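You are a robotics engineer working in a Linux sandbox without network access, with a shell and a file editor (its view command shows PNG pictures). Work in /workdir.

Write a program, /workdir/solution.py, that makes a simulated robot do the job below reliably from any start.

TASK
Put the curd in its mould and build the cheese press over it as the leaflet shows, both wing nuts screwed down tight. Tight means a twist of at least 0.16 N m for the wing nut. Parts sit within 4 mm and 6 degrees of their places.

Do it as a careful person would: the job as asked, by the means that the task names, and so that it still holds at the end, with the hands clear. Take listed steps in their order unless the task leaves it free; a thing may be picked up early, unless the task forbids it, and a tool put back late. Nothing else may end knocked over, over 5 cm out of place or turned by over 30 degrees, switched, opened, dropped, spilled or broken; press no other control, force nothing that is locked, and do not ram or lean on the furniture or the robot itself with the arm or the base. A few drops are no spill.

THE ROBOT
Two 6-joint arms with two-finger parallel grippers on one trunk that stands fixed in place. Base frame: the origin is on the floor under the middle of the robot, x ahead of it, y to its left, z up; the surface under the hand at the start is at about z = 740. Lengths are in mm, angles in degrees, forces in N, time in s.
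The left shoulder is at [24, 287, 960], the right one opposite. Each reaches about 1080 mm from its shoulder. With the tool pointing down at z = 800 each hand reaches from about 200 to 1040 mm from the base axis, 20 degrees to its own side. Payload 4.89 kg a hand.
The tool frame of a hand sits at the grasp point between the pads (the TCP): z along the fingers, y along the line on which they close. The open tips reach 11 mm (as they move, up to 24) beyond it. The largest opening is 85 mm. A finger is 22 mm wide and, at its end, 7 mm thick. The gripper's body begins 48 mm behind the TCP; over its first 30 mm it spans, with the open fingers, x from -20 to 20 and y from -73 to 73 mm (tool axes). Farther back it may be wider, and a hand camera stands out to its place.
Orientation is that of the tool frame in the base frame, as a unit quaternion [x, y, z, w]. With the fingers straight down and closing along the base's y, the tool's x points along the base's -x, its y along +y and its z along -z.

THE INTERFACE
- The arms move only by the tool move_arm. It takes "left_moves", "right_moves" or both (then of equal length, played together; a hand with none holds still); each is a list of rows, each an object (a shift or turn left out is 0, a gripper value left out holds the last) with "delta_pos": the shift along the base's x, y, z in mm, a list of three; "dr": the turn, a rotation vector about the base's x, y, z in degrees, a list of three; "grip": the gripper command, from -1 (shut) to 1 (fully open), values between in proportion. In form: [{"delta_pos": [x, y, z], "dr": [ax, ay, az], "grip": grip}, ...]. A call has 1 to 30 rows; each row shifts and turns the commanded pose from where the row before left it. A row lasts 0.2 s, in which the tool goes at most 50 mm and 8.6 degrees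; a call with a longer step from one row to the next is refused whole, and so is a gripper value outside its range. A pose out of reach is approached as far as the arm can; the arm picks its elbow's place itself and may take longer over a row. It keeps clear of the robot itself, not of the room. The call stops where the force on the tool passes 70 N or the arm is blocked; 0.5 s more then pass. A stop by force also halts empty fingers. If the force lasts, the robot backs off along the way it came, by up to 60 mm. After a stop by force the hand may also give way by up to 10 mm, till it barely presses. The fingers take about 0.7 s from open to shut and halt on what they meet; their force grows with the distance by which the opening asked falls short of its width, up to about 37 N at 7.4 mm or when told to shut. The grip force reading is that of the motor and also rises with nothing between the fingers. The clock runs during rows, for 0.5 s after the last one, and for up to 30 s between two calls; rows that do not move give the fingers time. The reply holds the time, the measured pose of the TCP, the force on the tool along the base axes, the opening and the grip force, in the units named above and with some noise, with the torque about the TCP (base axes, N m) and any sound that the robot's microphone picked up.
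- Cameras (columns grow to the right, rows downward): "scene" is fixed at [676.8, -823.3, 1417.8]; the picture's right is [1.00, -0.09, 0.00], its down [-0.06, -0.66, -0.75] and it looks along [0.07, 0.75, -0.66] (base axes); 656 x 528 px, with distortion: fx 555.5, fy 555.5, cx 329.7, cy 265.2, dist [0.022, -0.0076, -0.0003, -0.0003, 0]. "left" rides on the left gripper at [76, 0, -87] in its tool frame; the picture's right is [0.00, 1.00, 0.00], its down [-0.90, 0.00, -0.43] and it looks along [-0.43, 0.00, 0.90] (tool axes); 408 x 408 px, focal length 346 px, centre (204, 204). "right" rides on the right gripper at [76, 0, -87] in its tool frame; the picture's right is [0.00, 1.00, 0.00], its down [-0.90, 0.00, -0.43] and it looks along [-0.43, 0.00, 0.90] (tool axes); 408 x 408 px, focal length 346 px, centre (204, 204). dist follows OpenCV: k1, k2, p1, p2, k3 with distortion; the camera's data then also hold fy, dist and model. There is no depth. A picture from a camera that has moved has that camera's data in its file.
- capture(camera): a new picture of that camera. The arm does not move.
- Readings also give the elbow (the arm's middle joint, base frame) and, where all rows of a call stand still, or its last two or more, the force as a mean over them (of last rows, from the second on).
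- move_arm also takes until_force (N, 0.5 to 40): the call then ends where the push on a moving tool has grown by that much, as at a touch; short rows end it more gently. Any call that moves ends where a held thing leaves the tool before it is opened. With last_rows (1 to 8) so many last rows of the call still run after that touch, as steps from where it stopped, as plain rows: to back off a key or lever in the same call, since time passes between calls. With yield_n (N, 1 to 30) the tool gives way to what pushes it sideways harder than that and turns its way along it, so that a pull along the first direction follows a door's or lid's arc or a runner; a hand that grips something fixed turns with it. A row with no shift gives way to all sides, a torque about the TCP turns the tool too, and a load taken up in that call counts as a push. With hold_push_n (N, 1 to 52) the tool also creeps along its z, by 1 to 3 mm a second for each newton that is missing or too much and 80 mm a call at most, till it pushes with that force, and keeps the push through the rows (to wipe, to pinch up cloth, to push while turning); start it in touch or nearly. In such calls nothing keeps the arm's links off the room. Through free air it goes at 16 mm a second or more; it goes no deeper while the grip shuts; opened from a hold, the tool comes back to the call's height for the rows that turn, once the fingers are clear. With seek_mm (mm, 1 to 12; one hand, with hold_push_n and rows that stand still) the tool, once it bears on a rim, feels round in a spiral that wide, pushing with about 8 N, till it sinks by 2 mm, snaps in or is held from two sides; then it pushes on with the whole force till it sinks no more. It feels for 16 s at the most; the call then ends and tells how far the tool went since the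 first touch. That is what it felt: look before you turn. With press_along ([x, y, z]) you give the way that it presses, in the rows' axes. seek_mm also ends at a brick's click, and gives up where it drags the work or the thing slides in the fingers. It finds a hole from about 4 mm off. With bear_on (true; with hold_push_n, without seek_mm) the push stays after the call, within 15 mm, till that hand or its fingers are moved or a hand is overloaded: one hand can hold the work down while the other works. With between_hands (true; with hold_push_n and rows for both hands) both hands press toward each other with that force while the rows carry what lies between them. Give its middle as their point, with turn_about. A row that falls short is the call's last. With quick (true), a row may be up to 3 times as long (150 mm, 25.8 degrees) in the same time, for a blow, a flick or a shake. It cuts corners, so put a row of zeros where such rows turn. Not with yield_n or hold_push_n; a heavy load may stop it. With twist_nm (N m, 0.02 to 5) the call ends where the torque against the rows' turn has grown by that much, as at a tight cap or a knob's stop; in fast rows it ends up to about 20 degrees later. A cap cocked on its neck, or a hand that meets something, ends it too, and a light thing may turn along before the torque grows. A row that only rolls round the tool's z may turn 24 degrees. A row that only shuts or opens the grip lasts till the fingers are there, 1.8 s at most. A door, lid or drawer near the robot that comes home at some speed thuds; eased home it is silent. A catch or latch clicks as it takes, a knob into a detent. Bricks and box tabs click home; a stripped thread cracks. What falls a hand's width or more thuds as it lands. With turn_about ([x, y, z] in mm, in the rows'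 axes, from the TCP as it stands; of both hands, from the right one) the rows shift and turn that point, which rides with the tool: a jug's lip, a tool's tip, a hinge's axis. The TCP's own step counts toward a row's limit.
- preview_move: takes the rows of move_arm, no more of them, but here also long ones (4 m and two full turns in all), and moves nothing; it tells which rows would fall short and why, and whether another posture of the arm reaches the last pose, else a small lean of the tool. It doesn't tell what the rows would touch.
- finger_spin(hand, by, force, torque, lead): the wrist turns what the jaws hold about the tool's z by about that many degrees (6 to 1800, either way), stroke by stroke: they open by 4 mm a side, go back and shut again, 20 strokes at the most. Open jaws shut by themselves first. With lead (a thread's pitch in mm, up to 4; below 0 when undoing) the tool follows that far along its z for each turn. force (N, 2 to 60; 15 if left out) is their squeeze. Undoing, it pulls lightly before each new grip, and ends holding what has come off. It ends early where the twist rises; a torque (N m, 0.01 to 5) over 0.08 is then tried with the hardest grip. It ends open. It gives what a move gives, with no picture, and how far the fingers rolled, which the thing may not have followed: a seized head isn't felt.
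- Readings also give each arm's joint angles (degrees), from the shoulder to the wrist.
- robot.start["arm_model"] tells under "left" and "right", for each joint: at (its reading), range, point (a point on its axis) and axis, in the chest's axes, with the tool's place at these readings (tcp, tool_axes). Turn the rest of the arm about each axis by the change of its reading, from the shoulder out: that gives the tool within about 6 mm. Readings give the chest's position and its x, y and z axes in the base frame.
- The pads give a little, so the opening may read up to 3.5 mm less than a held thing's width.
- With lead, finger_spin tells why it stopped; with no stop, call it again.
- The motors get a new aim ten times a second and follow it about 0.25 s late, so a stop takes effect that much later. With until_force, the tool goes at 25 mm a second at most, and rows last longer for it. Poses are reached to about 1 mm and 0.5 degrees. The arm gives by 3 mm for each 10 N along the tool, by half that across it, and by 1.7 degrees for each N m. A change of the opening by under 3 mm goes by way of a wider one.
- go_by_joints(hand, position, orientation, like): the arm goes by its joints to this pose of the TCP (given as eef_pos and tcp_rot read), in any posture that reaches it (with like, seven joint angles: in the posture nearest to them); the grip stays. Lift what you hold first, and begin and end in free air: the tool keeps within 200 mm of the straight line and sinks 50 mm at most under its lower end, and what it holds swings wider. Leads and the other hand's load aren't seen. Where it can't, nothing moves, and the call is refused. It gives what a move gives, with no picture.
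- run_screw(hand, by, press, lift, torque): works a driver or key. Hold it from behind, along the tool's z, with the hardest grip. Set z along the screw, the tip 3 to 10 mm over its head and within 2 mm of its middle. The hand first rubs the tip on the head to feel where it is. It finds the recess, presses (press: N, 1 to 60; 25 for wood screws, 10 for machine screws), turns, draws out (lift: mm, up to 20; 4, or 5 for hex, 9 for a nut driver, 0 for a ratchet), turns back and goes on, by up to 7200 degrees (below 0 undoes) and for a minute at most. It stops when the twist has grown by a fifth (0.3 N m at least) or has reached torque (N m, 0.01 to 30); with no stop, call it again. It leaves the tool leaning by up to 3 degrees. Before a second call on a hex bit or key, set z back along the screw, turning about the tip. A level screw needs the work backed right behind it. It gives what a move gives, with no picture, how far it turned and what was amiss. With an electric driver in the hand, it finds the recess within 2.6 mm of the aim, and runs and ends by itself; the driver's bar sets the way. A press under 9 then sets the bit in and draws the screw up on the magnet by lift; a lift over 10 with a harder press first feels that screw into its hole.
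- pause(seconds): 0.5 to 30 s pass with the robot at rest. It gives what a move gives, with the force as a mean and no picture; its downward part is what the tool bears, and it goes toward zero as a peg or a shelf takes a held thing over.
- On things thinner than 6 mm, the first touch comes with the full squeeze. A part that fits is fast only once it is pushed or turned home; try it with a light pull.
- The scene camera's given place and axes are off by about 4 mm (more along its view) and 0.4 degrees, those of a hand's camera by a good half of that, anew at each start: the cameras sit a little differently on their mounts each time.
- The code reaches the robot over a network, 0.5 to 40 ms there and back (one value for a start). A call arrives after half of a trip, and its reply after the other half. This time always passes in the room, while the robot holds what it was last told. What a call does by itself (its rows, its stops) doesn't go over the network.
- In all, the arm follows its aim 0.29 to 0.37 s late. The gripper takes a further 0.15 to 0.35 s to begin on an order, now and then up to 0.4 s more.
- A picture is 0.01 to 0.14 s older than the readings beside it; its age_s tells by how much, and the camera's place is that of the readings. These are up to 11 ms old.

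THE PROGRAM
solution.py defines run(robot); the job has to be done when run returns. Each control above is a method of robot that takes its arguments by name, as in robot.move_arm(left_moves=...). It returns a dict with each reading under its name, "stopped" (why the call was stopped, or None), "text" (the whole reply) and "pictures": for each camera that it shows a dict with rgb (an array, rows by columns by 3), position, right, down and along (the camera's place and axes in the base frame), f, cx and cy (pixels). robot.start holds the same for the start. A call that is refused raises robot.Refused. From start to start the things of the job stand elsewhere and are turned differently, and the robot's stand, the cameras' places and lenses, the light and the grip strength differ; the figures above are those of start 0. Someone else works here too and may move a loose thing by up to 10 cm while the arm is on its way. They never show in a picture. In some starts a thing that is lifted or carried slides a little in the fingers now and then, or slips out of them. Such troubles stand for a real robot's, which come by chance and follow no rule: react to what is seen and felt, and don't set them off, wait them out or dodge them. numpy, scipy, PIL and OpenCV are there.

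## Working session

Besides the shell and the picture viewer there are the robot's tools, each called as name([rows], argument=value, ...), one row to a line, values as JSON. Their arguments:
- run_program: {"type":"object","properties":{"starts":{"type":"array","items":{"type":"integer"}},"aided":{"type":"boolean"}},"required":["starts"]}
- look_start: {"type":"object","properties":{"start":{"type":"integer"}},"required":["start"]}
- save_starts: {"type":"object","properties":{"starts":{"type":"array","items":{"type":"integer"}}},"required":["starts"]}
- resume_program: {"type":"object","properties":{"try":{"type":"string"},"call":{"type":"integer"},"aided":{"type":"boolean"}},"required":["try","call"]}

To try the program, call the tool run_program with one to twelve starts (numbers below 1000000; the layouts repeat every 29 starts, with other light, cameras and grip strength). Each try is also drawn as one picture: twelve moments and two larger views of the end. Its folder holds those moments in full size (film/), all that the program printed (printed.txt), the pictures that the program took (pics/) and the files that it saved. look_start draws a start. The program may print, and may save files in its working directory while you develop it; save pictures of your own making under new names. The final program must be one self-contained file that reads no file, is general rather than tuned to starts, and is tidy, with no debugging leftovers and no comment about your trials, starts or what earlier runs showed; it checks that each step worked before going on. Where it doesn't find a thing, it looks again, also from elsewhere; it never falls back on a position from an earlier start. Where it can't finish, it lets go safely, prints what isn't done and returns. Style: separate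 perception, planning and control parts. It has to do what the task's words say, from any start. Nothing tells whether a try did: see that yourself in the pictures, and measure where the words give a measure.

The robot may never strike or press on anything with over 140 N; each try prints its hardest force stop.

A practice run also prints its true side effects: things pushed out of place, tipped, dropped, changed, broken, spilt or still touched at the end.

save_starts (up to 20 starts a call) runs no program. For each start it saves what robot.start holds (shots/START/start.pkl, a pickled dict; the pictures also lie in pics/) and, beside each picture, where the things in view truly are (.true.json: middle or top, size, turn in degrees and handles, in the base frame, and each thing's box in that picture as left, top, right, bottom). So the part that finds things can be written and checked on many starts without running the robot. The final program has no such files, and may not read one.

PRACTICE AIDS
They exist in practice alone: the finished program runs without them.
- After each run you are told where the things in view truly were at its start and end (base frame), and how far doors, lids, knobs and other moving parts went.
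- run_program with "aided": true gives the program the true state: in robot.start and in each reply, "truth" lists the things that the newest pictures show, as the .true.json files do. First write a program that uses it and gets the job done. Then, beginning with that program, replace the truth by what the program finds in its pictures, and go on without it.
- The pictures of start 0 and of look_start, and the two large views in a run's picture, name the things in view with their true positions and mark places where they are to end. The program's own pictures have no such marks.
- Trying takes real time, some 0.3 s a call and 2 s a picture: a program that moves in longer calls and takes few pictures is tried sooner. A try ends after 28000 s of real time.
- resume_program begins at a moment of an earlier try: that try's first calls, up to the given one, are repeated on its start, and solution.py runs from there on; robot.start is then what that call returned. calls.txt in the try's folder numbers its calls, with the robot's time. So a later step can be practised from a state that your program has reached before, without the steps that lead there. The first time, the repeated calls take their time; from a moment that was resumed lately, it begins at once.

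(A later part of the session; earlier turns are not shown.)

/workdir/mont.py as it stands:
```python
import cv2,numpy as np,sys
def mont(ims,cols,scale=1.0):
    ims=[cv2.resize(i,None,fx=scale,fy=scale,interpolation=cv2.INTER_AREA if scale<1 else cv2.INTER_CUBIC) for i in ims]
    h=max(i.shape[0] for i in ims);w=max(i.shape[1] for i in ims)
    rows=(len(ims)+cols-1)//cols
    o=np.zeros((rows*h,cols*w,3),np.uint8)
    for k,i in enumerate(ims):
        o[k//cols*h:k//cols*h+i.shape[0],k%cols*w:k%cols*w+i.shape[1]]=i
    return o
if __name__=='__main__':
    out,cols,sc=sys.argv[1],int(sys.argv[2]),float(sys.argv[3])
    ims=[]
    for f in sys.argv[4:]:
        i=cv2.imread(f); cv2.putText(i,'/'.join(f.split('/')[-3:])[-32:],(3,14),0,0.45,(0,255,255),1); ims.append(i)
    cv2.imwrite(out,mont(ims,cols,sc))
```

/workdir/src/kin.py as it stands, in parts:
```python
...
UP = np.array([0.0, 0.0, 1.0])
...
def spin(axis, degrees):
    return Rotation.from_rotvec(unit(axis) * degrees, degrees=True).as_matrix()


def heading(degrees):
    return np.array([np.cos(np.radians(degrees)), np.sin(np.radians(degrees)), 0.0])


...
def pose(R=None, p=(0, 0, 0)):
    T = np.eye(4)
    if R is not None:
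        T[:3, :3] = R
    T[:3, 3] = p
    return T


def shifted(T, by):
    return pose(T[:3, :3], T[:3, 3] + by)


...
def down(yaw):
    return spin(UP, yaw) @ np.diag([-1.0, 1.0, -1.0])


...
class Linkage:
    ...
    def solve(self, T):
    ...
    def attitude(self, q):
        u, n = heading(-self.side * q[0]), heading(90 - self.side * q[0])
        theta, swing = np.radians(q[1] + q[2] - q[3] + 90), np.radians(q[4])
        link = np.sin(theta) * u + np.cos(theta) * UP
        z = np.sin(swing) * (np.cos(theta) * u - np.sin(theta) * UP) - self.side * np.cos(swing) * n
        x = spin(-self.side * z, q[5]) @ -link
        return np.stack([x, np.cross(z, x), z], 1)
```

```bash
cd /workdir; cat > src/devarm.py <<'E'
import cv2,pickle,json
LOG=open('log.txt','w')
def log(*a): print(*a,file=LOG,flush=True)
class Arm:
    def __init__(s,robot,h):
        s.robot,s.h=robot,h;s.read(robot.start);s.aim=s.T.copy()
        s.link=Linkage([60,420 if h=='left' else -420,960])
    def read(s,r):
        h=s.h;s.r=r
        s.T=pose(Rotation.from_quat(r[h+'_tcp_rot']).as_matrix(),r[h+'_eef_pos']);s.p=s.T[:3,3]
        s.F=np.array(r[h+'_wrist_force']);s.M=np.array(r[h+'_moment']);s.w=r[h+'_opening'];s.stopped=r['stopped']
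    def show(s,t): log(f"{t:12s} t={s.r['clock']} p={s.p} aim={(s.aim[:3,3]-s.p).round(1)} F={s.F} M={s.M} w={s.w} gf={s.r[s.h+'_grasp_force']} {s.stopped or ''} {s.r.get('sound','')}")
    def rows(s,rows,**k):
        r=s.robot.move_arm(**{s.h+'_moves':rows},**k);s.read(r)
        if r['stopped'] or 'hold_push_n' in k or 'yield_n' in k: s.aim=s.T.copy()
        else:
            for w in rows: s.aim=pose(Rotation.from_rotvec(w.get('dr',[0,0,0]),degrees=True).as_matrix()@s.aim[:3,:3],s.aim[:3,3]+w.get('delta_pos',[0,0,0]))
        return r
    def go(s,T,step=40,w=None,**k):
        q0,q1=s.link.solve(s.aim),s.link.solve(T)
        n=max(1,int(np.ceil(np.linalg.norm(T[:3,3]-s.aim[:3,3])/step)))
        while True:
            Rs=[s.aim[:3,:3]]+[s.link.attitude(q0+(q1-q0)*i/n) for i in range(1,n)]+[T[:3,:3]]
            dr=[Rotation.from_matrix(b@a.T).as_rotvec(degrees=True) for a,b in zip(Rs,Rs[1:])]
            if np.linalg.norm(dr,axis=1).max()<8.4:break
            n+=1
        rows=[dict(delta_pos=list((T[:3,3]-s.aim[:3,3])/n),dr=list(d)) for d in dr]
        if w is not None: rows[0]['grip']=w/42.5-1
        for i in range(0,n,30):
            r=s.rows(rows[i:i+30],**k)
            if r['stopped']:break
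        return r
    def fine(s,T,**k):
        s.go(T,**k)
        for i in range(4):
            e=T[:3,3]-s.p
            if np.abs(e).max()<0.35:break
            s.rows([dict(delta_pos=list(e*0.7))])
    def by(s,d,**k): return s.go(shifted(s.aim,d),**k)
    def grip(s,w): return s.rows([dict(grip=w/42.5-1)])
    def cap(s,name,c=None):
        c=c or s.h;r=s.robot.capture(camera=c);p=r['pictures'][c]
        cv2.imwrite(name+'.png',p['rgb'][:,:,::-1]); pickle.dump((p,{k:v for k,v in r.items() if k!='pictures'}),open(name+'.pkl','wb'));return r
E
cat > src/t1.py <<'E'
def run(robot):
    L,R=Arm(robot,'left'),Arm(robot,'right')
    B=np.array([736.,-60,770]);ya=39;u=heading(ya);rods=[B+77*u,B-77*u]
    def at(p,z): return np.array([p[0],p[1],z])
    def pick(a,name,T,wo,high=1030):
        a.go(pose(a.aim[:3,:3],at(a.p,max(high,a.p[2]))));a.go(pose(T[:3,:3],at(T[:3,3],high)),w=wo)
        a.fine(shifted(T,[0,0,40]));a.cap(name+'_pre');a.go(T,step=8,until_force=6);a.show(name+' down');a.grip(0);a.show(name+' grip')
        a.by([0,0,30],step=10);a.show('lift');a.cap(name+'_held');a.go(pose(T[:3,:3],at(T[:3,3],high+50)))
    def put(a,name,T,wo,over=15,extra=4,high=1080,f=4):
        a.go(pose(T[:3,:3],at(T[:3,3],high)));a.fine(shifted(T,[0,0,over]));a.cap(name+'_over');a.show(name+' over')
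        a.go(shifted(T,[0,0,-extra]),step=2,until_force=f);a.show(name+' put');a.cap(name+'_put');log('  target',T[:3,3]);a.grip(wo);a.show('open');a.by([0,0,40],step=10);a.cap(name+'_done');a.go(pose(T[:3,:3],at(T[:3,3],high)))
    R.go(pose(down(0),[550,-480,1080]))
    # pan: pinch the wall on the +y side
    def pan(c,z0,yaw):
        Rm=down(yaw);y=Rm[:,1];Rm=spin(np.cross(UP,y),23)@Rm
        return pose(Rm,at(c,z0+21)+y*51+Rm[:,2]*(13-24))
    pick(L,'pan',pan([632,144],740,0),20)
    put(L,'pan',pan(B,770,ya),14)
    pick(L,'mould',pose(down(0),[509,142,814-25+16.5]),85)
    put(L,'mould',pose(down(ya-45),at(B,772+74-25+16.5)),78,over=30)
    pick(L,'curd',pose(down(0),[843,292,794-16+20]),75)
    put(L,'curd',pose(down(ya-45),at(B,846+2+20)),66,over=45,extra=0)
    pick(L,'foll',pose(down(0),[635,372,751+4+24]),34)
    put(L,'foll',pose(down(ya-45),at(B,829+11+4+24)),22,over=25,extra=10)
    pick(L,'push',pose(down(0),[751,273,776-18+22]),66)
    put(L,'push',pose(down(ya-45),at(B,876-18+22)),56,over=28,extra=10)
    L.go(pose(down(0),[500,450,1080]))
    def thread(a,name,T,wo,depth,over=5):
        a.go(pose(T[:3,:3],at(T[:3,3],1080)));a.fine(shifted(T,[0,0,over]));a.cap(name+'_over');a.show(name+' over')
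        a.go(shifted(T,[0,0,-4]),step=1,until_force=4);a.show(name+' touch')
        if a.stopped:
            r=a.rows([{}]*3,hold_push_n=8,seek_mm=3);a.show(name+' seek');log(r['text'][:400])
        a.go(pose(a.aim[:3,:3],at(a.aim[:3,3],T[2,3]-depth)),step=4,until_force=8);a.show(name+' slid');a.cap(name+'_put');a.grip(wo);a.by([0,0,90],step=15);a.cap(name+'_done')
    pick(R,'bar1',pose(down(100-180),[752,-361,743+23.4]),50)
    thread(R,'bar1',pose(down(ya),at(B,959+3+23.4)),44,95)
    for k,c in enumerate([[563,-93],[699,-209]]):
        pick(R,f'spr{k}',pose(down(-90 if k else 0),at(c,753+24)),36)
        thread(R,f'spr{k}',pose(down(ya-90),at(rods[k],959+13+24)),28,75)
    pick(R,'bar2',pose(down(101-180),[852,-300,743+23.4]),50)
    thread(R,'bar2',pose(down(ya),at(B,959+3+23.4)),44,50)
    for k,c in enumerate([[583,-307],[635,-306]]):
        pick(R,f'was{k}',pose(down(0),at(c,757+24)),38)
        thread(R,f'was{k}',pose(down(ya-90),at(rods[k],959-1+24)),33,30)
    pick(R,'nut0',pose(down(-75),[548,-153,741.5+24]),34)
    R.go(pose(down(ya-90),at(rods[0],1080)));R.fine(pose(down(ya-90),at(rods[0],959+1.5+24+5)));R.cap('nut0_over')
E
cat src/kin.py src/devarm.py src/t1.py > solution.py
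```

```text
(no output)
```

run_program(starts=[24], aided=true)

```text
start 24: the program ran to its end; ended at 380 s after 291 calls; force stops 0; side effects: press nut1 is still touched; picture: runs/008_start24/film.png
truly, at the start (base frame, mm): press base middle [736.0, -60.0, 850.0], turned 39.0 degrees; whey pan middle [632.0, 144.0, 751.0], turned -96.0 degrees; cheese mould middle [509.0, 142.0, 777.0], turned -119.0 degrees; wrapped curd middle [843.0, 292.0, 767.0], turned -151.0 degrees; follower disc middle [635.0, 372.0, 756.0], turned 68.0 degrees; blue pusher middle [751.0, 273.0, 758.0], turned -66.0 degrees; press bar middle [752.0, -361.0, 748.0], turned -80.0 degrees; press spring middle [699.0, -209.0, 754.0], turned -116.0 degrees; thick washer middle [583.0, -307.0, 760.0], turned -89.0 degrees; press bar middle [852.0, -300.0, 748.0], turned -79.0 degrees; press spring middle [563.0, -93.0, 754.0], turned -103.0 degrees; thick washer middle [635.0, -306.0, 760.0], turned -89.0 degrees; wing nut middle [647.0, -457.0, 751.0], turned -143.0 degrees; wing nut middle [548.0, -153.0, 751.0], turned 105.0 degrees; peg board middle [609.0, -307.0, 752.0], turned -89.0 degrees; curd saucer middle [770.0, 160.0, 748.0], turned -90.0 degrees
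truly, at the end (base frame, mm): press base middle [736.0, -60.0, 850.0], turned 39.0 degrees; whey pan middle [734.0, -57.0, 787.0], turned -57.0 degrees; cheese mould middle [735.0, -55.0, 817.0], turned -127.0 degrees; wrapped curd middle [820.0, 379.0, 767.0], turned -148.0 degrees; follower disc middle [735.0, -54.0, 800.0], turned 61.0 degrees; blue pusher middle [737.0, -62.0, 834.0], turned -74.0 degrees; press bar middle [736.0, -60.0, 862.0], turned 39.0 degrees; thick washer middle [797.0, -12.0, 917.0], turned -140.0 degrees; press bar middle [736.0, -61.0, 906.0], turned 39.0 degrees; thick washer middle [675.0, -109.0, 916.0], turned -139.0 degrees; wing nut middle [647.0, -457.0, 751.0], turned -143.0 degrees; wing nut middle [797.0, -12.0, 976.0], turned 129.0 degrees; curd saucer middle [770.0, 160.0, 748.0], turned -90.0 degrees; leaflet middle [1058.0, -74.0, 873.0], turned -94.0 degrees; peg board middle [609.0, -307.0, 752.0], turned -89.0 degrees
```

```bash
cd /workdir; cut -c1-190 runs/008_start24/log.txt | sed 's/stopped in row/S/; s/: the force on the tool.*//' | grep -v '^lift\|^open' | head -90; python3 mont.py tmp/m1.png 6 0.8 runs/008_start24/{pan_pre,pan_held,pan_done,mould_held,mould_over,mould_done,curd_pre,foll_held,foll_over,push_held,push_over,push_done,bar1_held,bar1_over,bar1_put,spr0_held,spr0_over,spr0_put,bar2_over,was0_held,was0_over,was0_done,nut0_held,nut0_over}.png
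```

```text
pan down     t=9.3 p=[632.  198.3 771.9] aim=[-0.   1.  -0.8] F=[ 0.2  0.  -0.3] M=[ 0.02 -0.02 -0.01] w=19.6 gf=0.0  
pan grip     t=10.6 p=[632.  198.1 772.3] aim=[-0.   1.2 -1.2] F=[ 0.7 -0.7  0.7] M=[-0.19 -0.02  0.  ] w=4.6 gf=19.4  
pan over     t=21.1 p=[700.7 -16.6 816.1] aim=[-0.3  0.6  0.8] F=[ 0.6 -0.7 -0.8] M=[ 0.03  0.03 -0.02] w=4.4 gf=19.3  
pan put      t=23.0 p=[700.5 -16.  809.7] aim=[0. 0. 0.] F=[ 0.   0.4 -0.1] M=[-0.01  0.    0.01] w=4.4 gf=18.9 S 6 (left hand)
  target [701.19981432 -17.02534966 801.12555339]
mould down   t=37.8 p=[508.2 141.4 806. ] aim=[ 0.8  0.6 -0.5] F=[ 0.1 -0.8  0.1] M=[ 0.02 -0.04  0.  ] w=85.1 gf=0.0  
mould grip   t=39.9 p=[508.3 141.3 806.1] aim=[ 0.7  0.7 -0.6] F=[ 0.1  0.  -0.7] M=[0.03 0.   0.03] w=68.3 gf=21.2  
mould over   t=48.3 p=[736.  -59.8 867.2] aim=[-0.  -2.  -1.1] F=[-0.1  0.4  0. ] M=[0.02 0.   0.  ] w=68.3 gf=21.4  
mould put    t=51.5 p=[734.3 -60.7 846.9] aim=[0. 0. 0.] F=[ 0.4  0.5 -0.3] M=[ 0.03 -0.01  0.  ] w=68.3 gf=21.7 S 14 (left hand)
  target [736.  -60.  837.5]
curd down    t=64.0 p=[844.1 291.4 798.5] aim=[-1.1  0.6 -0.5] F=[ 1.  -0.2  0. ] M=[-0.01 -0.03 -0.04] w=74.8 gf=0.0  
curd grip    t=65.9 p=[844.2 291.4 798.5] aim=[-1.2  0.6 -0.5] F=[0.1 0.  1.1] M=[ 0.    0.02 -0.02] w=0.0 gf=16.3  
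curd over    t=76.8 p=[736.1 -59.7 913. ] aim=[-1.2  1.5 -1.5] F=[-0.8 -0.5  1. ] M=[-0.01  0.02  0.01] w=0.0 gf=16.6  
curd put     t=81.9 p=[737.3 -60.1 867.5] aim=[-1.3  0.1  0.5] F=[-0.1  0.3  0.3] M=[-0.03  0.02  0.  ] w=0.0 gf=16.4  
  target [736. -60. 868.]
foll down    t=98.9 p=[635.7 370.6 779.9] aim=[-0.7  1.4 -0.9] F=[ 0.9 -0.2 -0.3] M=[0.04 0.   0.01] w=34.0 gf=0.0  
foll grip    t=100.3 p=[635.7 370.6 780. ] aim=[-0.7  1.4 -1. ] F=[ 0.6  0.4 -0.4] M=[-0.01  0.   -0.04] w=13.9 gf=21.5  
foll over    t=111.7 p=[735.7 -60.4 893.1] aim=[-1.4  2.4 -1.6] F=[0.5 0.  2.9] M=[-0.03 -0.01  0.01] w=13.9 gf=21.5  
foll put     t=113.0 p=[736.1 -60.3 892.3] aim=[0. 0. 0.] F=[-0.1  0.2  0.8] M=[-0.02 -0.01 -0.04] w=13.9 gf=21.7 S 4 (left hand)
  target [736. -60. 868.]
push down    t=127.9 p=[749.1 273.7 780.8] aim=[ 1.9 -0.7 -0.8] F=[-0.7  0.6  0.1] M=[ 0.   -0.02  0.04] w=66.5 gf=0.1  
push grip    t=129.8 p=[749.1 273.7 780.9] aim=[ 1.9 -0.7 -0.9] F=[-0.2 -0.3 -0.5] M=[-0.05  0.03  0.  ] w=45.6 gf=22.1  
push over    t=139.7 p=[735.8 -60.2 907.7] aim=[ 2.3 -0.2 -1. ] F=[-0.3  0.  -1. ] M=[-0.01  0.03 -0.02] w=45.6 gf=21.8  
push put     t=144.2 p=[735.6 -60.  874.9] aim=[0. 0. 0.] F=[ 0.2 -0.2  0.9] M=[0.01 0.03 0.02] w=45.6 gf=21.8 S 19 (left hand)
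  target [736. -60. 880.]
bar1 down    t=163.3 p=[ 752.5 -364.7  764.7] aim=[-0.5  3.7  1.7] F=[ 0.4  1.  -0.8] M=[-0.01  0.   -0.02] w=50.0 gf=0.1  
bar1 grip    t=165.1 p=[ 752.6 -364.6  764.7] aim=[-0.6  3.6  1.7] F=[-1.1 -0.2  0. ] M=[ 0.05 -0.06  0.02] w=32.1 gf=21.7  
bar1 over    t=177.1 p=[735.3 -60.3 989.6] aim=[-0.2  3.   1.8] F=[-0.5 -0.2 -0.8] M=[ 0.02  0.   -0.03] w=32.1 gf=21.7  
bar1 touch   t=179.7 p=[735.1 -61.3 983.9] aim=[0. 0. 0.] F=[-1.6 -1.1  0.1] M=[ 0.04 -0.07  0.01] w=32.1 gf=22.0 S 10 (right hand)
bar1 seek    t=193.1 p=[739.2 -58.1 903.9] aim=[0. 0. 0.] F=[-0.5  0.9 -0.2] M=[ 0.06 -0.01  0.05] w=32.1 gf=21.5  
clock: 193.1
left_eef_pos: [501.7, 447.8, 1080.6]
left_tcp_rot: [0.0, 1.0, -0.001, 0.001]
left_wrist_force: [1.0, 0.0, -0.1]
left_mean force: [0.07, 0.02, 0.01]
left_moment: [-0.01, 0.0, -0.02]
left_opening: 56.0
left_grasp_force: 0.0
left_joint angles: [-21.3, -9.0, 0.0, 107.4, 98.5, 89.9, -21.3]
left_elbow: [-3.2, 389.1, 1382.3]
right_eef_pos: [739.2, -58.1, 903.9]
right_tcp_rot: [-0.33, 0.944, 
bar1 slid    t=194.6 p=[739.3 -58.6 891.7] aim=[-0.1  0.5 -1.3] F=[-0.2  4.5  0.1] M=[ 0.17 -0.05  0.16] w=32.1 gf=21.9  
spr0 down    t=206.8 p=[564.5 -93.5 775.6] aim=[-1.5  0.5  1.4] F=[ 0.4 -1.2  0.1] M=[0.03 0.   0.02] w=36.2 gf=0.1  
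spr0 grip    t=208.1 p=[564.4 -93.5 775.4] aim=[-1.4  0.5  1.6] F=[0.1 0.7 0.3] M=[ 0.   -0.05  0.  ] w=17.4 gf=22.2  
spr0 over    t=215.4 p=[ 795.8  -11.5 1001.3] aim=[2.1 1.1 0.6] F=[-0.1 -0.2 -1. ] M=[ 0.01  0.03 -0.01] w=17.4 gf=22.3  
spr0 touch   t=218.3 p=[796.5 -11.6 991.6] aim=[-0.7  0.1  0.4] F=[-0.1 -0.6 -0.5] M=[ 0.   -0.02  0.03] w=17.4 gf=22.0  
spr0 slid    t=222.5 p=[796.5 -12.6 922.7] aim=[-0.7  1.1 -1.7] F=[3.1 1.7 1.8] M=[ 0.08 -0.02  0.01] w=16.7 gf=21.6  
spr1 down    t=235.9 p=[ 699.2 -209.8  777.1] aim=[-0.2  0.8 -0.1] F=[0.3 0.9 1. ] M=[ 0.01  0.02 -0.02] w=35.8 gf=0.0  
spr1 grip    t=237.2 p=[ 699.2 -209.8  777.1] aim=[-0.2  0.8 -0.1] F=[-0.5 -0.8  0.5] M=[-0.03  0.   -0.02] w=16.7 gf=22.2  
spr1 over    t=244.8 p=[ 676.1 -108.6 1000.8] aim=[ 0.5  0.5 -2.5] F=[-0.7 -0.6 -0.1] M=[0.02 0.   0.02] w=16.7 gf=21.6  
spr1 touch   t=246.9 p=[ 675.3 -109.1  993.1] aim=[ 0.9  0.6 -1.1] F=[ 0.4 -0.3 -0.9] M=[ 0.02  0.02 -0.03] w=16.7 gf=21.6  
spr1 slid    t=251.1 p=[ 675.8 -108.4  923. ] aim=[ 0.4 -0.1 -2. ] F=[-2.9 -4.6  1.8] M=[-0.06  0.05  0.  ] w=16.7 gf=21.7  
bar2 down    t=265.2 p=[ 853.  -300.8  767.3] aim=[-1.   0.8 -0.9] F=[0.2 0.  0.3] M=[0.01 0.   0.  ] w=49.8 gf=0.0  
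bar2 grip    t=266.8 p=[ 853.  -300.8  767.4] aim=[-1.   0.8 -1. ] F=[ 1.  -0.5  0.1] M=[ 0.05  0.01 -0.03] w=32.0 gf=21.9  
bar2 over    t=278.6 p=[736.7 -60.9 991.7] aim=[-0.5  0.2 -3.3] F=[ 0.  -0.2 -0.1] M=[ 0.03  0.01 -0.01] w=32.0 gf=21.8  
bar2 touch   t=280.9 p=[736.3 -59.7 982. ] aim=[-0.3 -0.3 -0.6] F=[-0.2  0.6 -0.5] M=[-0.03 -0.03  0.  ] w=32.0 gf=21.8  
bar2 slid    t=283.9 p=[737.  -60.4 937.3] aim=[-1.   0.4 -1.9] F=[ 0.5  0.5 -0.8] M=[ 0.   -0.01  0.  ] w=32.0 gf=21.2  
was0 down    t=297.7 p=[ 584.9 -308.3  782.7] aim=[-1.9  1.3 -1.7] F=[ 0.7  0.  -0.9] M=[ 0.    0.05 -0.04] w=38.5 gf=0.2  
was0 grip    t=299.1 p=[ 584.9 -308.3  782.6] aim=[-1.9  1.3 -1.6] F=[ 0.3  0.5 -0.3] M=[0.   0.02 0.  ] w=25.0 gf=22.2  
was0 over    t=310.0 p=[796.8 -12.5 986.6] aim=[-2.3  1.9 -2.4] F=[-0.6  0.2 -0.3] M=[ 0.03  0.   -0.02] w=25.0 gf=21.6  
was0 touch   t=312.0 p=[796.2 -11.7 983.8] aim=[0. 0. 0.] F=[ 0.1 -0.4  1.4] M=[-0.03  0.    0.02] w=25.0 gf=21.4 S 7 (right hand)
was0 seek    t=319.3 p=[798.  -12.6 937.9] aim=[0. 0. 0.] F=[ 0.6 -0.3  1.9] M=[-0.03  0.01  0.  ] w=25.0 gf=21.4 S 3 (right hand): it sank and bears again, or is held from two 
clock: 319.3
left_eef_pos: [501.7, 447.8, 1080.7]
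left_tcp_rot: [0.0, 1.0, -0.001, 0.001]
left_wrist_force: [0.2, 0.4, -0.3]
left_mean force: [-0.04, 0.02, 0.09]
left_moment: [-0.03, 0.01, 0.03]
left_opening: 56.0
left_grasp_force: 0.1
left_joint angles: [-21.3, -9.0, 0.0, 107.4, 98.5, 89.9, -21.3]
left_elbow: [-3.2, 389.1, 1382.3]
right_eef_pos: [798.0, -12.6, 937.9]
right_tcp_rot: [0.431, 0.903,
was0 slid    t=320.8 p=[798.  -12.  950.9] aim=[ 0.  -0.6  1.1] F=[-0.3 -2.3 -0.5] M=[-0.07 -0.04  0.02] w=25.0 gf=22.1  
was1 down    t=333.5 p=[ 636.4 -306.3  781.2] aim=[-1.4  0.3 -0.2] F=[ 0.3 -0.1 -0.2] M=[ 0.01  0.02 -0.01] w=38.0 gf=0.0  
was1 grip    t=334.8 p=[ 636.4 -306.3  781.2] aim=[-1.4  0.3 -0.2] F=[ 0.4 -0.5  0.6] M=[ 0.    0.   -0.01] w=24.7 gf=21.9  
was1 over    t=344.7 p=[ 676.5 -107.2  987.4] aim=[-0.9 -0.4  0.4] F=[-0.3 -0.3  0.2] M=[0.   0.01 0.  ] w=24.7 gf=21.5  
was1 touch   t=346.9 p=[ 677.  -108.3  982.2] aim=[0. 0. 0.] F=[-0.4  0.1  1.2] M=[-0.03  0.01  0.02] w=24.7 gf=21.7 S 8 (right hand)
was1 seek    t=354.2 p=[ 675.6 -110.9  936.1] aim=[0. 0. 0.] F=[-0.1 -0.9  2.7] M=[0.02 0.   0.03] w=24.7 gf=22.1 S 3 (right hand): it sank and bears again, or is held from two 
clock: 354.2
left_eef_pos: [501.7, 448.0, 1080.6]
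left_tcp_rot: [0.0, 1.0, -0.001, 0.001]
left_wrist_force: [-1.2, 0.7, 0.0]
left_mean force: [-0.12, -0.12, 0.04]
left_moment: [-0.03, -0.02, 0.0]
left_opening: 56.0
left_grasp_force: 0.2
left_joint angles: [-21.3, -9.0, 0.0, 107.4, 98.5, 89.9, -21.3]
```

View /workdir/tmp/m1.png

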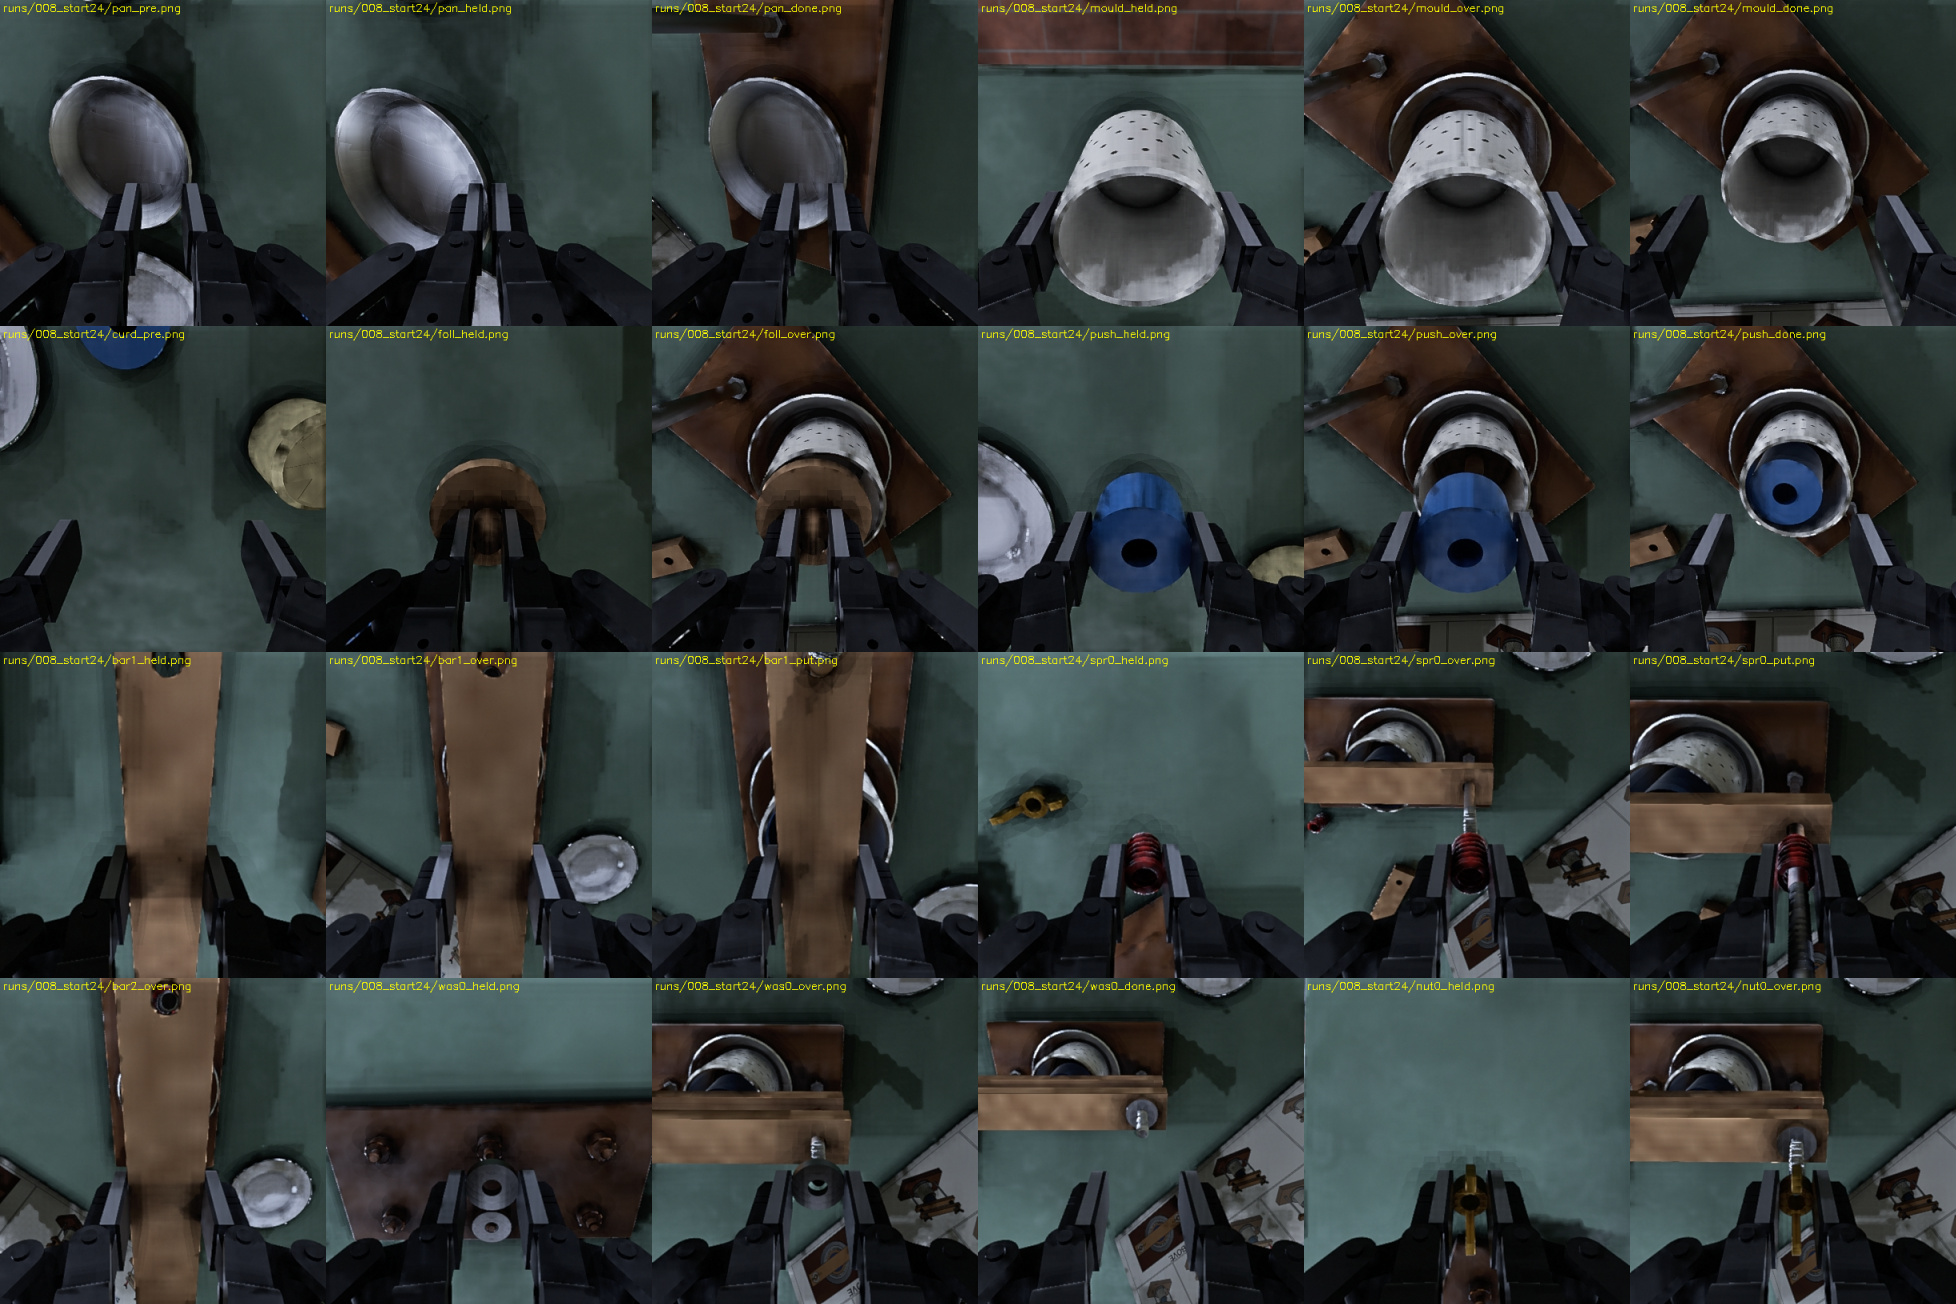

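```bash
cd /workdir; cat > src/t2.py <<'E'
def run(robot):
    R=Arm(robot,'right');rng=np.random.default_rng(0)
    def e(t):
        qa=R.link.solve(R.aim);qm=R.link.solve(R.T)
        log(f'{t:10s} {(R.p-R.aim[:3,3]).round(1)}',(qm-qa).round(2)[:3])
    for mode in range(4):
      log('mode',mode)
      for k in range(4):
        T=pose(down(rng.uniform(-60,60)),[rng.uniform(600,800),rng.uniform(-480,-300),rng.uniform(880,1000)])
        R.go(T);e('big')
        if mode==0:
            for i in range(3): R.by([0,0,-3],step=1);e(' 3mm')
        if mode==1:
            R.by([0,0,-30],step=6);e(' 30/6');R.by([0,0,-6],step=1);e(' 6/1')
        if mode==2:
            R.by([0,0,-30],step=3,until_force=5);e(' 30/3uf');R.by([0,0,-6],step=1,until_force=5);e(' 6/1uf')
        if mode==3:
            for i in range(2):
                R.rows([dict(delta_pos=[1,1,1]),dict(delta_pos=[-1.6,-1.6,-1.6]),dict(delta_pos=[1,1,1]),dict(delta_pos=[-.4,-.4,-.4]),{},{}]);e(' dither')
E
cat src/kin.py src/devarm.py src/t2.py > solution.py
```

```text
(no output)
```

run_program(starts=[24])

```text
start 24: the program ran to its end; ended at 91 s after 52 calls; force stops 0; side effects: none; picture: runs/009_start24/film.png
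truly, at the start (base frame, mm): press base middle [736.0, -60.0, 850.0], turned 39.0 degrees; whey pan middle [632.0, 144.0, 751.0], turned -96.0 degrees; cheese mould middle [509.0, 142.0, 777.0], turned -119.0 degrees; wrapped curd middle [843.0, 292.0, 767.0], turned -151.0 degrees; follower disc middle [635.0, 372.0, 756.0], turned 68.0 degrees; blue pusher middle [751.0, 273.0, 758.0], turned -66.0 degrees; press bar middle [752.0, -361.0, 748.0], turned -80.0 degrees; press spring middle [699.0, -209.0, 754.0], turned -116.0 degrees; thick washer middle [583.0, -307.0, 760.0], turned -89.0 degrees; press bar middle [852.0, -300.0, 748.0], turned -79.0 degrees; press spring middle [563.0, -93.0, 754.0], turned -103.0 degrees; thick washer middle [635.0, -306.0, 760.0], turned -89.0 degrees; wing nut middle [647.0, -457.0, 751.0], turned -143.0 degrees; wing nut middle [548.0, -153.0, 751.0], turned 105.0 degrees; peg board middle [609.0, -307.0, 752.0], turned -89.0 degrees; curd saucer middle [770.0, 160.0, 748.0], turned -90.0 degrees
truly, at the end (base frame, mm): press base middle [736.0, -60.0, 850.0], turned 39.0 degrees; whey pan middle [632.0, 144.0, 751.0], turned -96.0 degrees; cheese mould middle [509.0, 142.0, 777.0], turned -119.0 degrees; wrapped curd middle [843.0, 292.0, 767.0], turned -151.0 degrees; follower disc middle [635.0, 372.0, 756.0], turned 68.0 degrees; blue pusher middle [751.0, 273.0, 758.0], turned -66.0 degrees; press bar middle [752.0, -361.0, 748.0], turned -80.0 degrees; press spring middle [699.0, -209.0, 754.0], turned -116.0 degrees; thick washer middle [583.0, -307.0, 760.0], turned -89.0 degrees; press bar middle [852.0, -300.0, 748.0], turned -79.0 degrees; press spring middle [563.0, -93.0, 754.0], turned -103.0 degrees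; thick washer middle [635.0, -306.0, 760.0], turned -89.0 degrees; wing nut middle [647.0, -457.0, 751.0], turned -143.0 degrees; wing nut middle [548.0, -153.0, 751.0], turned 105.0 degrees; peg board middle [609.0, -307.0, 752.0], turned -89.0 degrees; curd saucer middle [770.0, 160.0, 748.0], turned -90.0 degrees
```

```bash
cd /workdir; cat runs/009*/log.txt
```

```text
mode 0
big        [ 0.  -3.1 -2.7] [-0.24  0.25  0.12]
 3mm       [ 0.  -1.1 -1.3] [-0.08  0.08  0.17]
 3mm       [ 0.9 -0.6 -0.6] [-0.    0.12 -0.02]
 3mm       [-0.5 -0.1  0.4] [ 0.   -0.13  0.17]
big        [-1.3  1.4 -0.5] [ 0.05 -0.18  0.39]
 3mm       [-0.4  1.8 -0.7] [ 0.09 -0.05  0.2 ]
 3mm       [-0.2  0.1 -0.8] [-0.04 -0.03  0.19]
 3mm       [-0.2  0.   0.3] [-0.05 -0.07  0.1 ]
big        [-0.3  0.9  1. ] [ 0.08 -0.03 -0.13]
 3mm       [0.2 0.2 0.9] [-0.02 -0.03 -0.09]
 3mm       [ 0.4 -0.3 -0.1] [-0.06  0.05 -0.06]
 3mm       [0.3 0.9 0.3] [ 0.04  0.03 -0.1 ]
big        [-2.1  0.2  1.3] [ 0.01 -0.5   0.57]
 3mm       [-0.9  0.5  1.1] [ 0.08 -0.2   0.09]
 3mm       [0.3 0.3 0.4] [ 0.08 -0.   -0.05]
 3mm       [-0.5 -0.2  0.3] [ 0.01 -0.1   0.09]
mode 1
big        [-0.6  3.1  2.5] [ 0.25 -0.16 -0.21]
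 30/6      [ 0.2 -0.6  0.8] [-0.05 -0.03 -0.09]
 6/1       [ 0.  -0.6  0.3] [-0.06 -0.02 -0.02]
big        [-1.2  0.1 -0.6] [-0.02 -0.22  0.45]
 30/6      [-0.7  1.8  0.2] [ 0.16 -0.17  0.27]
 6/1       [0.  1.  0.2] [ 0.09 -0.1   0.17]
big        [ 0.9  0.4 -1.7] [0.03 0.08 0.21]
 30/6      [-0.2 -0.5 -0.8] [-0.06 -0.1   0.34]
 6/1       [ 0.6  0.4 -0.5] [0.03 0.   0.14]
big        [ 0.7 -0.8 -0.8] [-0.1   0.13 -0.08]
 30/6      [-0.5 -0.6 -0.1] [-0.07 -0.11  0.22]
 6/1       [-0.7  0.4 -1.3] [ 0.01 -0.04  0.31]
mode 2
big        [-1.5  0.4 -0. ] [ 0.03 -0.23  0.4 ]
 30/3uf    [-0.4 -0.2 -1. ] [-0.01 -0.02  0.24]
 6/1uf     [ 0.6  0.3 -1. ] [0.1  0.08 0.09]
big        [-0.5  1.2 -1. ] [ 0.17 -0.02  0.23]
 30/3uf    [0.4 0.3 0.1] [ 0.06  0.01 -0.  ]
 6/1uf     [-0.3  1.3 -0.8] [ 0.14 -0.    0.17]
big        [-0.9  1.5  0.3] [-0.01 -0.16  0.2 ]
 30/3uf    [-0.4  0.3 -1.3] [-0.01  0.1   0.04]
 6/1uf     [ 0.2  0.2 -1.7] [-0.02  0.16  0.06]
big        [0.8 2.3 1.1] [ 0.17  0.17 -0.51]
 30/3uf    [-0.5  0.5 -0.3] [ 0.    0.05 -0.11]
 6/1uf     [-0.4  0.2 -0.4] [-0.02  0.07 -0.12]
mode 3
big        [-0.6  0.3  0.2] [ 0.05 -0.17  0.31]
 dither    [-0.4  0.3 -0.3] [ 0.01 -0.14  0.36]
 dither    [-0.   1.4 -0.9] [ 0.11 -0.04  0.29]
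big        [-1.2  1.4  1. ] [ 0.07 -0.21  0.1 ]
 dither    [-0.7  0.5 -0.1] [-0.01 -0.06  0.09]
 dither    [-0.7  1.3 -1. ] [0.07 0.01 0.15]
big        [-0.3  0.3 -0.8] [-0.02  0.02  0.11]
 dither    [-0.3  0.5 -0.3] [-0.05 -0.07  0.19]
 dither    [-0.6  0.2 -0.2] [-0.08 -0.11  0.24]
big        [-0.   1.7 -3.6] [0.24 0.12 0.51]
 dither    [ 0.5  1.2 -1.5] [0.22 0.16 0.06]
 dither    [-0.1  1.   0.2] [ 0.19 -0.02  0.02]
```

```bash
cd /workdir; python3 - <<'E'
s=open('src/t1.py').read()
s=s.replace("770]);ya","776]);ya")
s=s.replace("pan(B,770,ya)","pan(B,776.5,ya)").replace("772+74","780+74").replace("846+2+20","854+2+20").replace("829+11","837.5+11").replace("at(B,876-18+22)","at(B,884.5-18+22)")
s=s.replace("""        a.fine(shifted(T,[0,0,40]));a.cap(name+'_pre');""","""        a.go(shifted(T,[0,0,70]));c=tru(a,name,T[:3,3])
        if name=='curd':T=pose(T[:3,:3],at(c,T[2,3]))
        a.fine(shifted(T,[0,0,40]));a.fine(shifted(T,[0,0,3]),step=10);""")
s=s.replace("    def pick(","""    NM=dict(pan='whey pan',mou='cheese mould',cur='wrapped curd',fol='follower disc',pus='blue pusher',bar='press bar',spr='press spring',was='thick washer',nut='wing nut')
    def tru(a,name,near):
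        r=a.cap(name+'_t');c=[t for t in r['truth'] if t['name']==NM[name[:3]]]
        if not c: r=a.cap(name+'_t','scene');c=[t for t in r['truth'] if t['name']==NM[name[:3]]]
        if not c: return near
        t=min(c,key=lambda t:np.linalg.norm(np.array(t['centre'])-near));log('   truth',name,t['centre'],t['yaw'],t['tilt'],t['foot_top_z']);return np.array(t['centre'])
    def pick(""")
s=s.replace("a.cap(name+'_done');a.go","a.cap(name+'_done');tru(a,name,B);a.go")
s=s.replace("    pick(L,'curd'","    B=tru(L,'mould',B)\n    pick(L,'curd'")
s=s.replace("    pick(L,'foll'","    B=tru(L,'mould',B)\n    pick(L,'foll'")
s=s.replace("    pick(L,'push'","    B=tru(L,'foll',B)\n    pick(L,'push'")
s=s.replace("    def thread","    B=np.array([736.,-60,776])\n    def thread")
s=s.replace(";log(r['text'][:400])","").replace("44,95)","44,70)").replace("28,75)","28,54)").replace("44,50)","44,26)").replace("33,30)","33,9)").replace("a.by([0,0,90],step=15);a.cap(name+'_done')","a.by([0,0,90],step=15);tru(a,name,T[:3,3])")
open('src/t1.py','w').write(s)
E
cat src/kin.py src/devarm.py src/t1.py > solution.py
```

```text
(no output)
```

run_program(starts=[24], aided=true)

```text
start 24: the program ran to its end; ended at 467 s after 380 calls; force stops 0; side effects: press nut1 is still touched; picture: runs/010_start24/film.png
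truly, at the start (base frame, mm): press base middle [736.0, -60.0, 850.0], turned 39.0 degrees; whey pan middle [632.0, 144.0, 751.0], turned -96.0 degrees; cheese mould middle [509.0, 142.0, 777.0], turned -119.0 degrees; wrapped curd middle [843.0, 292.0, 767.0], turned -151.0 degrees; follower disc middle [635.0, 372.0, 756.0], turned 68.0 degrees; blue pusher middle [751.0, 273.0, 758.0], turned -66.0 degrees; press bar middle [752.0, -361.0, 748.0], turned -80.0 degrees; press spring middle [699.0, -209.0, 754.0], turned -116.0 degrees; thick washer middle [583.0, -307.0, 760.0], turned -89.0 degrees; press bar middle [852.0, -300.0, 748.0], turned -79.0 degrees; press spring middle [563.0, -93.0, 754.0], turned -103.0 degrees; thick washer middle [635.0, -306.0, 760.0], turned -89.0 degrees; wing nut middle [647.0, -457.0, 751.0], turned -143.0 degrees; wing nut middle [548.0, -153.0, 751.0], turned 105.0 degrees; peg board middle [609.0, -307.0, 752.0], turned -89.0 degrees; curd saucer middle [770.0, 160.0, 748.0], turned -90.0 degrees
truly, at the end (base frame, mm): press base middle [736.0, -60.0, 850.0], turned 39.0 degrees; whey pan middle [736.0, -59.0, 785.0], turned -57.0 degrees; cheese mould middle [738.0, -59.0, 815.0], turned -125.0 degrees; wrapped curd middle [851.0, 373.0, 767.0], turned -152.0 degrees; follower disc middle [738.0, -59.0, 798.0], turned 63.0 degrees; blue pusher middle [739.0, -59.0, 812.0], turned -71.0 degrees; press bar middle [736.0, -59.0, 860.0], turned 39.0 degrees; press spring middle [675.0, -109.0, 882.0], turned -72.0 degrees; thick washer middle [797.0, -11.0, 914.0], turned -135.0 degrees; press bar middle [736.0, -60.0, 904.0], turned 39.0 degrees; thick washer middle [675.0, -109.0, 914.0], turned -142.0 degrees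; wing nut middle [647.0, -457.0, 751.0], turned -143.0 degrees; wing nut middle [797.0, -12.0, 975.0], turned 129.0 degrees; curd saucer middle [770.0, 160.0, 748.0], turned -90.0 degrees; leaflet middle [1058.0, -74.0, 873.0], turned -94.0 degrees; peg board middle [609.0, -307.0, 752.0], turned -89.0 degrees
```

```bash
cd /workdir; cut -c1-150 runs/010*/log.txt | sed 's/stopped in row/S/; s/: the force on the tool.*//; s/aim=.*F=/F=/; s/M=.*w=/w=/' | grep -v '^lift\|^open\| down \| over '; tail -2 runs/010*/calls.txt
```

```text
   truth pan [632.0, 144.0, 751.0] -96.0 0 [740.0, 761.0]
pan grip     t=14.7 p=[631.6 197.6 771.6] F=[-0.5 -0.5  1. ] w=4.9 gf=19.5  
pan put      t=28.2 p=[701.5 -17.7 805.6] F=[-0.3 -0.5  0.6] w=4.8 gf=19.6 S 10 (left hand): the for
  target [701.19981432 -17.02534966 807.62555339]
   truth pan [735.0, -59.0, 785.0] -57.0 0 [774.0, 795.0]
   truth mould [509.0, 142.0, 777.0] -119.0 0 [740.0, 814.0]
mould grip   t=47.0 p=[507.4 142.7 806.5] F=[ 1.3 -0.4  0. ] w=68.3 gf=21.5  
mould put    t=60.3 p=[736.4 -58.4 844.7] F=[0.1 0.2 0.7] w=68.3 gf=21.5 S 17 (left hand): the force
  target [736.  -60.  845.5]
   truth mould [737.0, -59.0, 815.0] -125.0 0 [778.0, 852.0]
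   truth mould [737.0, -59.0, 815.0] -125.0 0 [778.0, 852.0]
   truth curd [843.0, 301.0, 767.0] -152.0 0 [740.0, 794.0]
curd grip    t=81.9 p=[842.6 300.9 798.5] F=[ 0.1  0.1 -0.2] w=0.0 gf=17.8  
curd put     t=97.9 p=[734.7 -58.5 875.1] F=[-0.1 -0.3  0.2] w=0.0 gf=17.4  
  target [737. -59. 876.]
   truth curd [851.0, 373.0, 767.0] -152.0 0 [740.0, 794.0]
   truth mould [737.0, -59.0, 815.0] -125.0 0 [778.0, 852.0]
   truth foll [635.0, 372.0, 756.0] 68.0 0 [740.0, 773.0]
foll grip    t=119.6 p=[632.9 373.  778.8] F=[-0.5 -0.2 -1.1] w=14.0 gf=21.8  
foll put     t=135.6 p=[735.2 -58.1 865.9] F=[0.6 0.4 0.1] w=14.0 gf=22.0  
  target [737.  -59.  876.5]
   truth foll [738.0, -58.0, 798.0] 63.0 0 [782.0, 815.0]
   truth foll [738.0, -58.0, 798.0] 63.0 0 [782.0, 815.0]
   truth push [751.0, 273.0, 758.0] -66.0 0 [740.0, 776.0]
push grip    t=156.1 p=[749.8 273.3 780. ] F=[ 0.2 -0.3  1.2] w=45.6 gf=21.5  
push put     t=169.8 p=[738.6 -57.3 878.4] F=[ 0.  -0.7 -0.3] w=45.6 gf=22.1  
  target [738.  -58.  888.5]
   truth push [739.0, -59.0, 812.0] -71.0 0 [794.0, 830.0]
   truth bar1 [752.0, -361.0, 748.0] -80.0 0 [740.0, 756.0]
bar1 grip    t=194.8 p=[ 752.2 -363.9  765.2] F=[-0.3 -0.3 -0.3] w=31.8 gf=21.9  
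bar1 touch   t=209.1 p=[734.5 -62.2 984.3] F=[-0.1  0.   0.8] w=31.8 gf=21.3 S 10 (right hand): the 
bar1 seek    t=222.6 p=[737.7 -59.2 903.8] F=[ 0.7  0.3 -0.8] w=31.8 gf=21.7  
bar1 slid    t=223.8 p=[737.1 -58.6 915. ] F=[-0.9 -0.6 -0.3] w=31.8 gf=21.5  
   truth bar1 [736.0, -59.0, 860.0] 39.0 0 [852.0, 868.0]
   truth spr0 [563.0, -93.0, 754.0] -103.0 0 [740.0, 768.0]
spr0 grip    t=240.7 p=[563.  -91.9 777.3] F=[-0.6 -0.9  0. ] w=17.7 gf=21.5  
spr0 touch   t=252.2 p=[795.6 -10.9 993.5] F=[ 0.2 -0.3  0.6] w=17.7 gf=21.8  
spr0 slid    t=255.5 p=[795.5 -10.9 944.7] F=[ 0.3  0.1 -0.5] w=17.7 gf=21.8  
   truth spr0 [797.0, -11.0, 882.0] -167.0 0 [868.0, 896.0]
   truth spr1 [699.0, -209.0, 754.0] -116.0 0 [740.0, 768.0]
spr1 grip    t=274.3 p=[ 700.2 -208.9  778.8] F=[-0.2 -0.1 -1. ] w=17.2 gf=21.7  
spr1 touch   t=286.2 p=[ 676.2 -108.5  997. ] F=[ 0.5 -0.1  0.9] w=17.2 gf=21.7 S 9 (right hand): the f
spr1 seek    t=298.8 p=[ 676.  -108.7  917.4] F=[-3.3 -3.9  0.5] w=17.2 gf=21.2  
spr1 slid    t=300.9 p=[ 676.  -108.3  941. ] F=[-2.  -3.1 -0.8] w=17.2 gf=21.7  
   truth spr1 [674.0, -110.0, 882.0] -73.0 0 [868.0, 896.0]
   truth bar2 [852.0, -300.0, 748.0] -79.0 0 [740.0, 756.0]
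bar2 grip    t=320.9 p=[ 850.9 -298.6  765.7] F=[ 0.3 -0.8 -0.5] w=31.8 gf=21.8  
bar2 touch   t=335.4 p=[735.8 -59.3 984.9] F=[0.5 0.3 0.7] w=31.8 gf=22.2 S 11 (right hand): the for
bar2 seek    t=344.6 p=[733.9 -61.7 921.7] F=[-0.1  0.5  1.1] w=31.8 gf=22.1 S 3 (right hand): it sa
bar2 slid    t=347.2 p=[734.  -62.3 959.1] F=[ 0.3  0.1 -0.9] w=31.8 gf=21.8  
   truth bar2 [736.0, -60.0, 904.0] 39.0 0 [896.0, 912.0]
   truth was0 [583.0, -307.0, 760.0] -89.0 0 [758.0, 763.0]
was0 grip    t=366.6 p=[ 584.6 -306.9  781. ] F=[-0.5  0.2 -0.8] w=24.7 gf=21.8  
was0 touch   t=379.9 p=[795.7 -11.4 982. ] F=[ 0.6  0.3 -0.3] w=24.7 gf=22.0 S 10 (right hand): the 
was0 seek    t=392.4 p=[798.2 -12.6 935.3] F=[-0.1 -0.7  1.4] w=24.7 gf=21.8 S 3 (right hand): it sa
was0 slid    t=395.0 p=[798.4 -12.3 972. ] F=[-1.6 -1.6 -0.2] w=24.7 gf=21.3  
   truth was0 [796.0, -12.0, 914.0] -135.0 0 [912.0, 917.0]
   truth was1 [635.0, -306.0, 760.0] -89.0 0 [758.0, 763.0]
was1 grip    t=414.2 p=[ 635.  -306.3  781.7] F=[ 0.4 -0.3  0. ] w=24.6 gf=22.0  
was1 touch   t=426.6 p=[ 677.7 -109.3  982.7] F=[0.4 0.3 0.5] w=24.6 gf=21.8 S 10 (right hand): the 
was1 seek    t=434.5 p=[ 675.  -110.1  934.7] F=[0.7 0.1 1.6] w=24.6 gf=21.6 S 3 (right hand): it sa
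was1 slid    t=437.2 p=[ 674.6 -110.3  972.6] F=[0.3 1.  0.7] w=24.6 gf=21.7  
   truth was1 [675.0, -109.0, 914.0] -142.0 0 [912.0, 917.0]
   truth nut0 [548.0, -153.0, 751.0] 105.0 0 [740.0, 762.0]
nut0 grip    t=456.2 p=[ 547.7 -153.   764.9] F=[ 0.   0.9 -0.2] w=16.0 gf=22.0  
379 466.7 s move_arm
380 466.7 s capture
```

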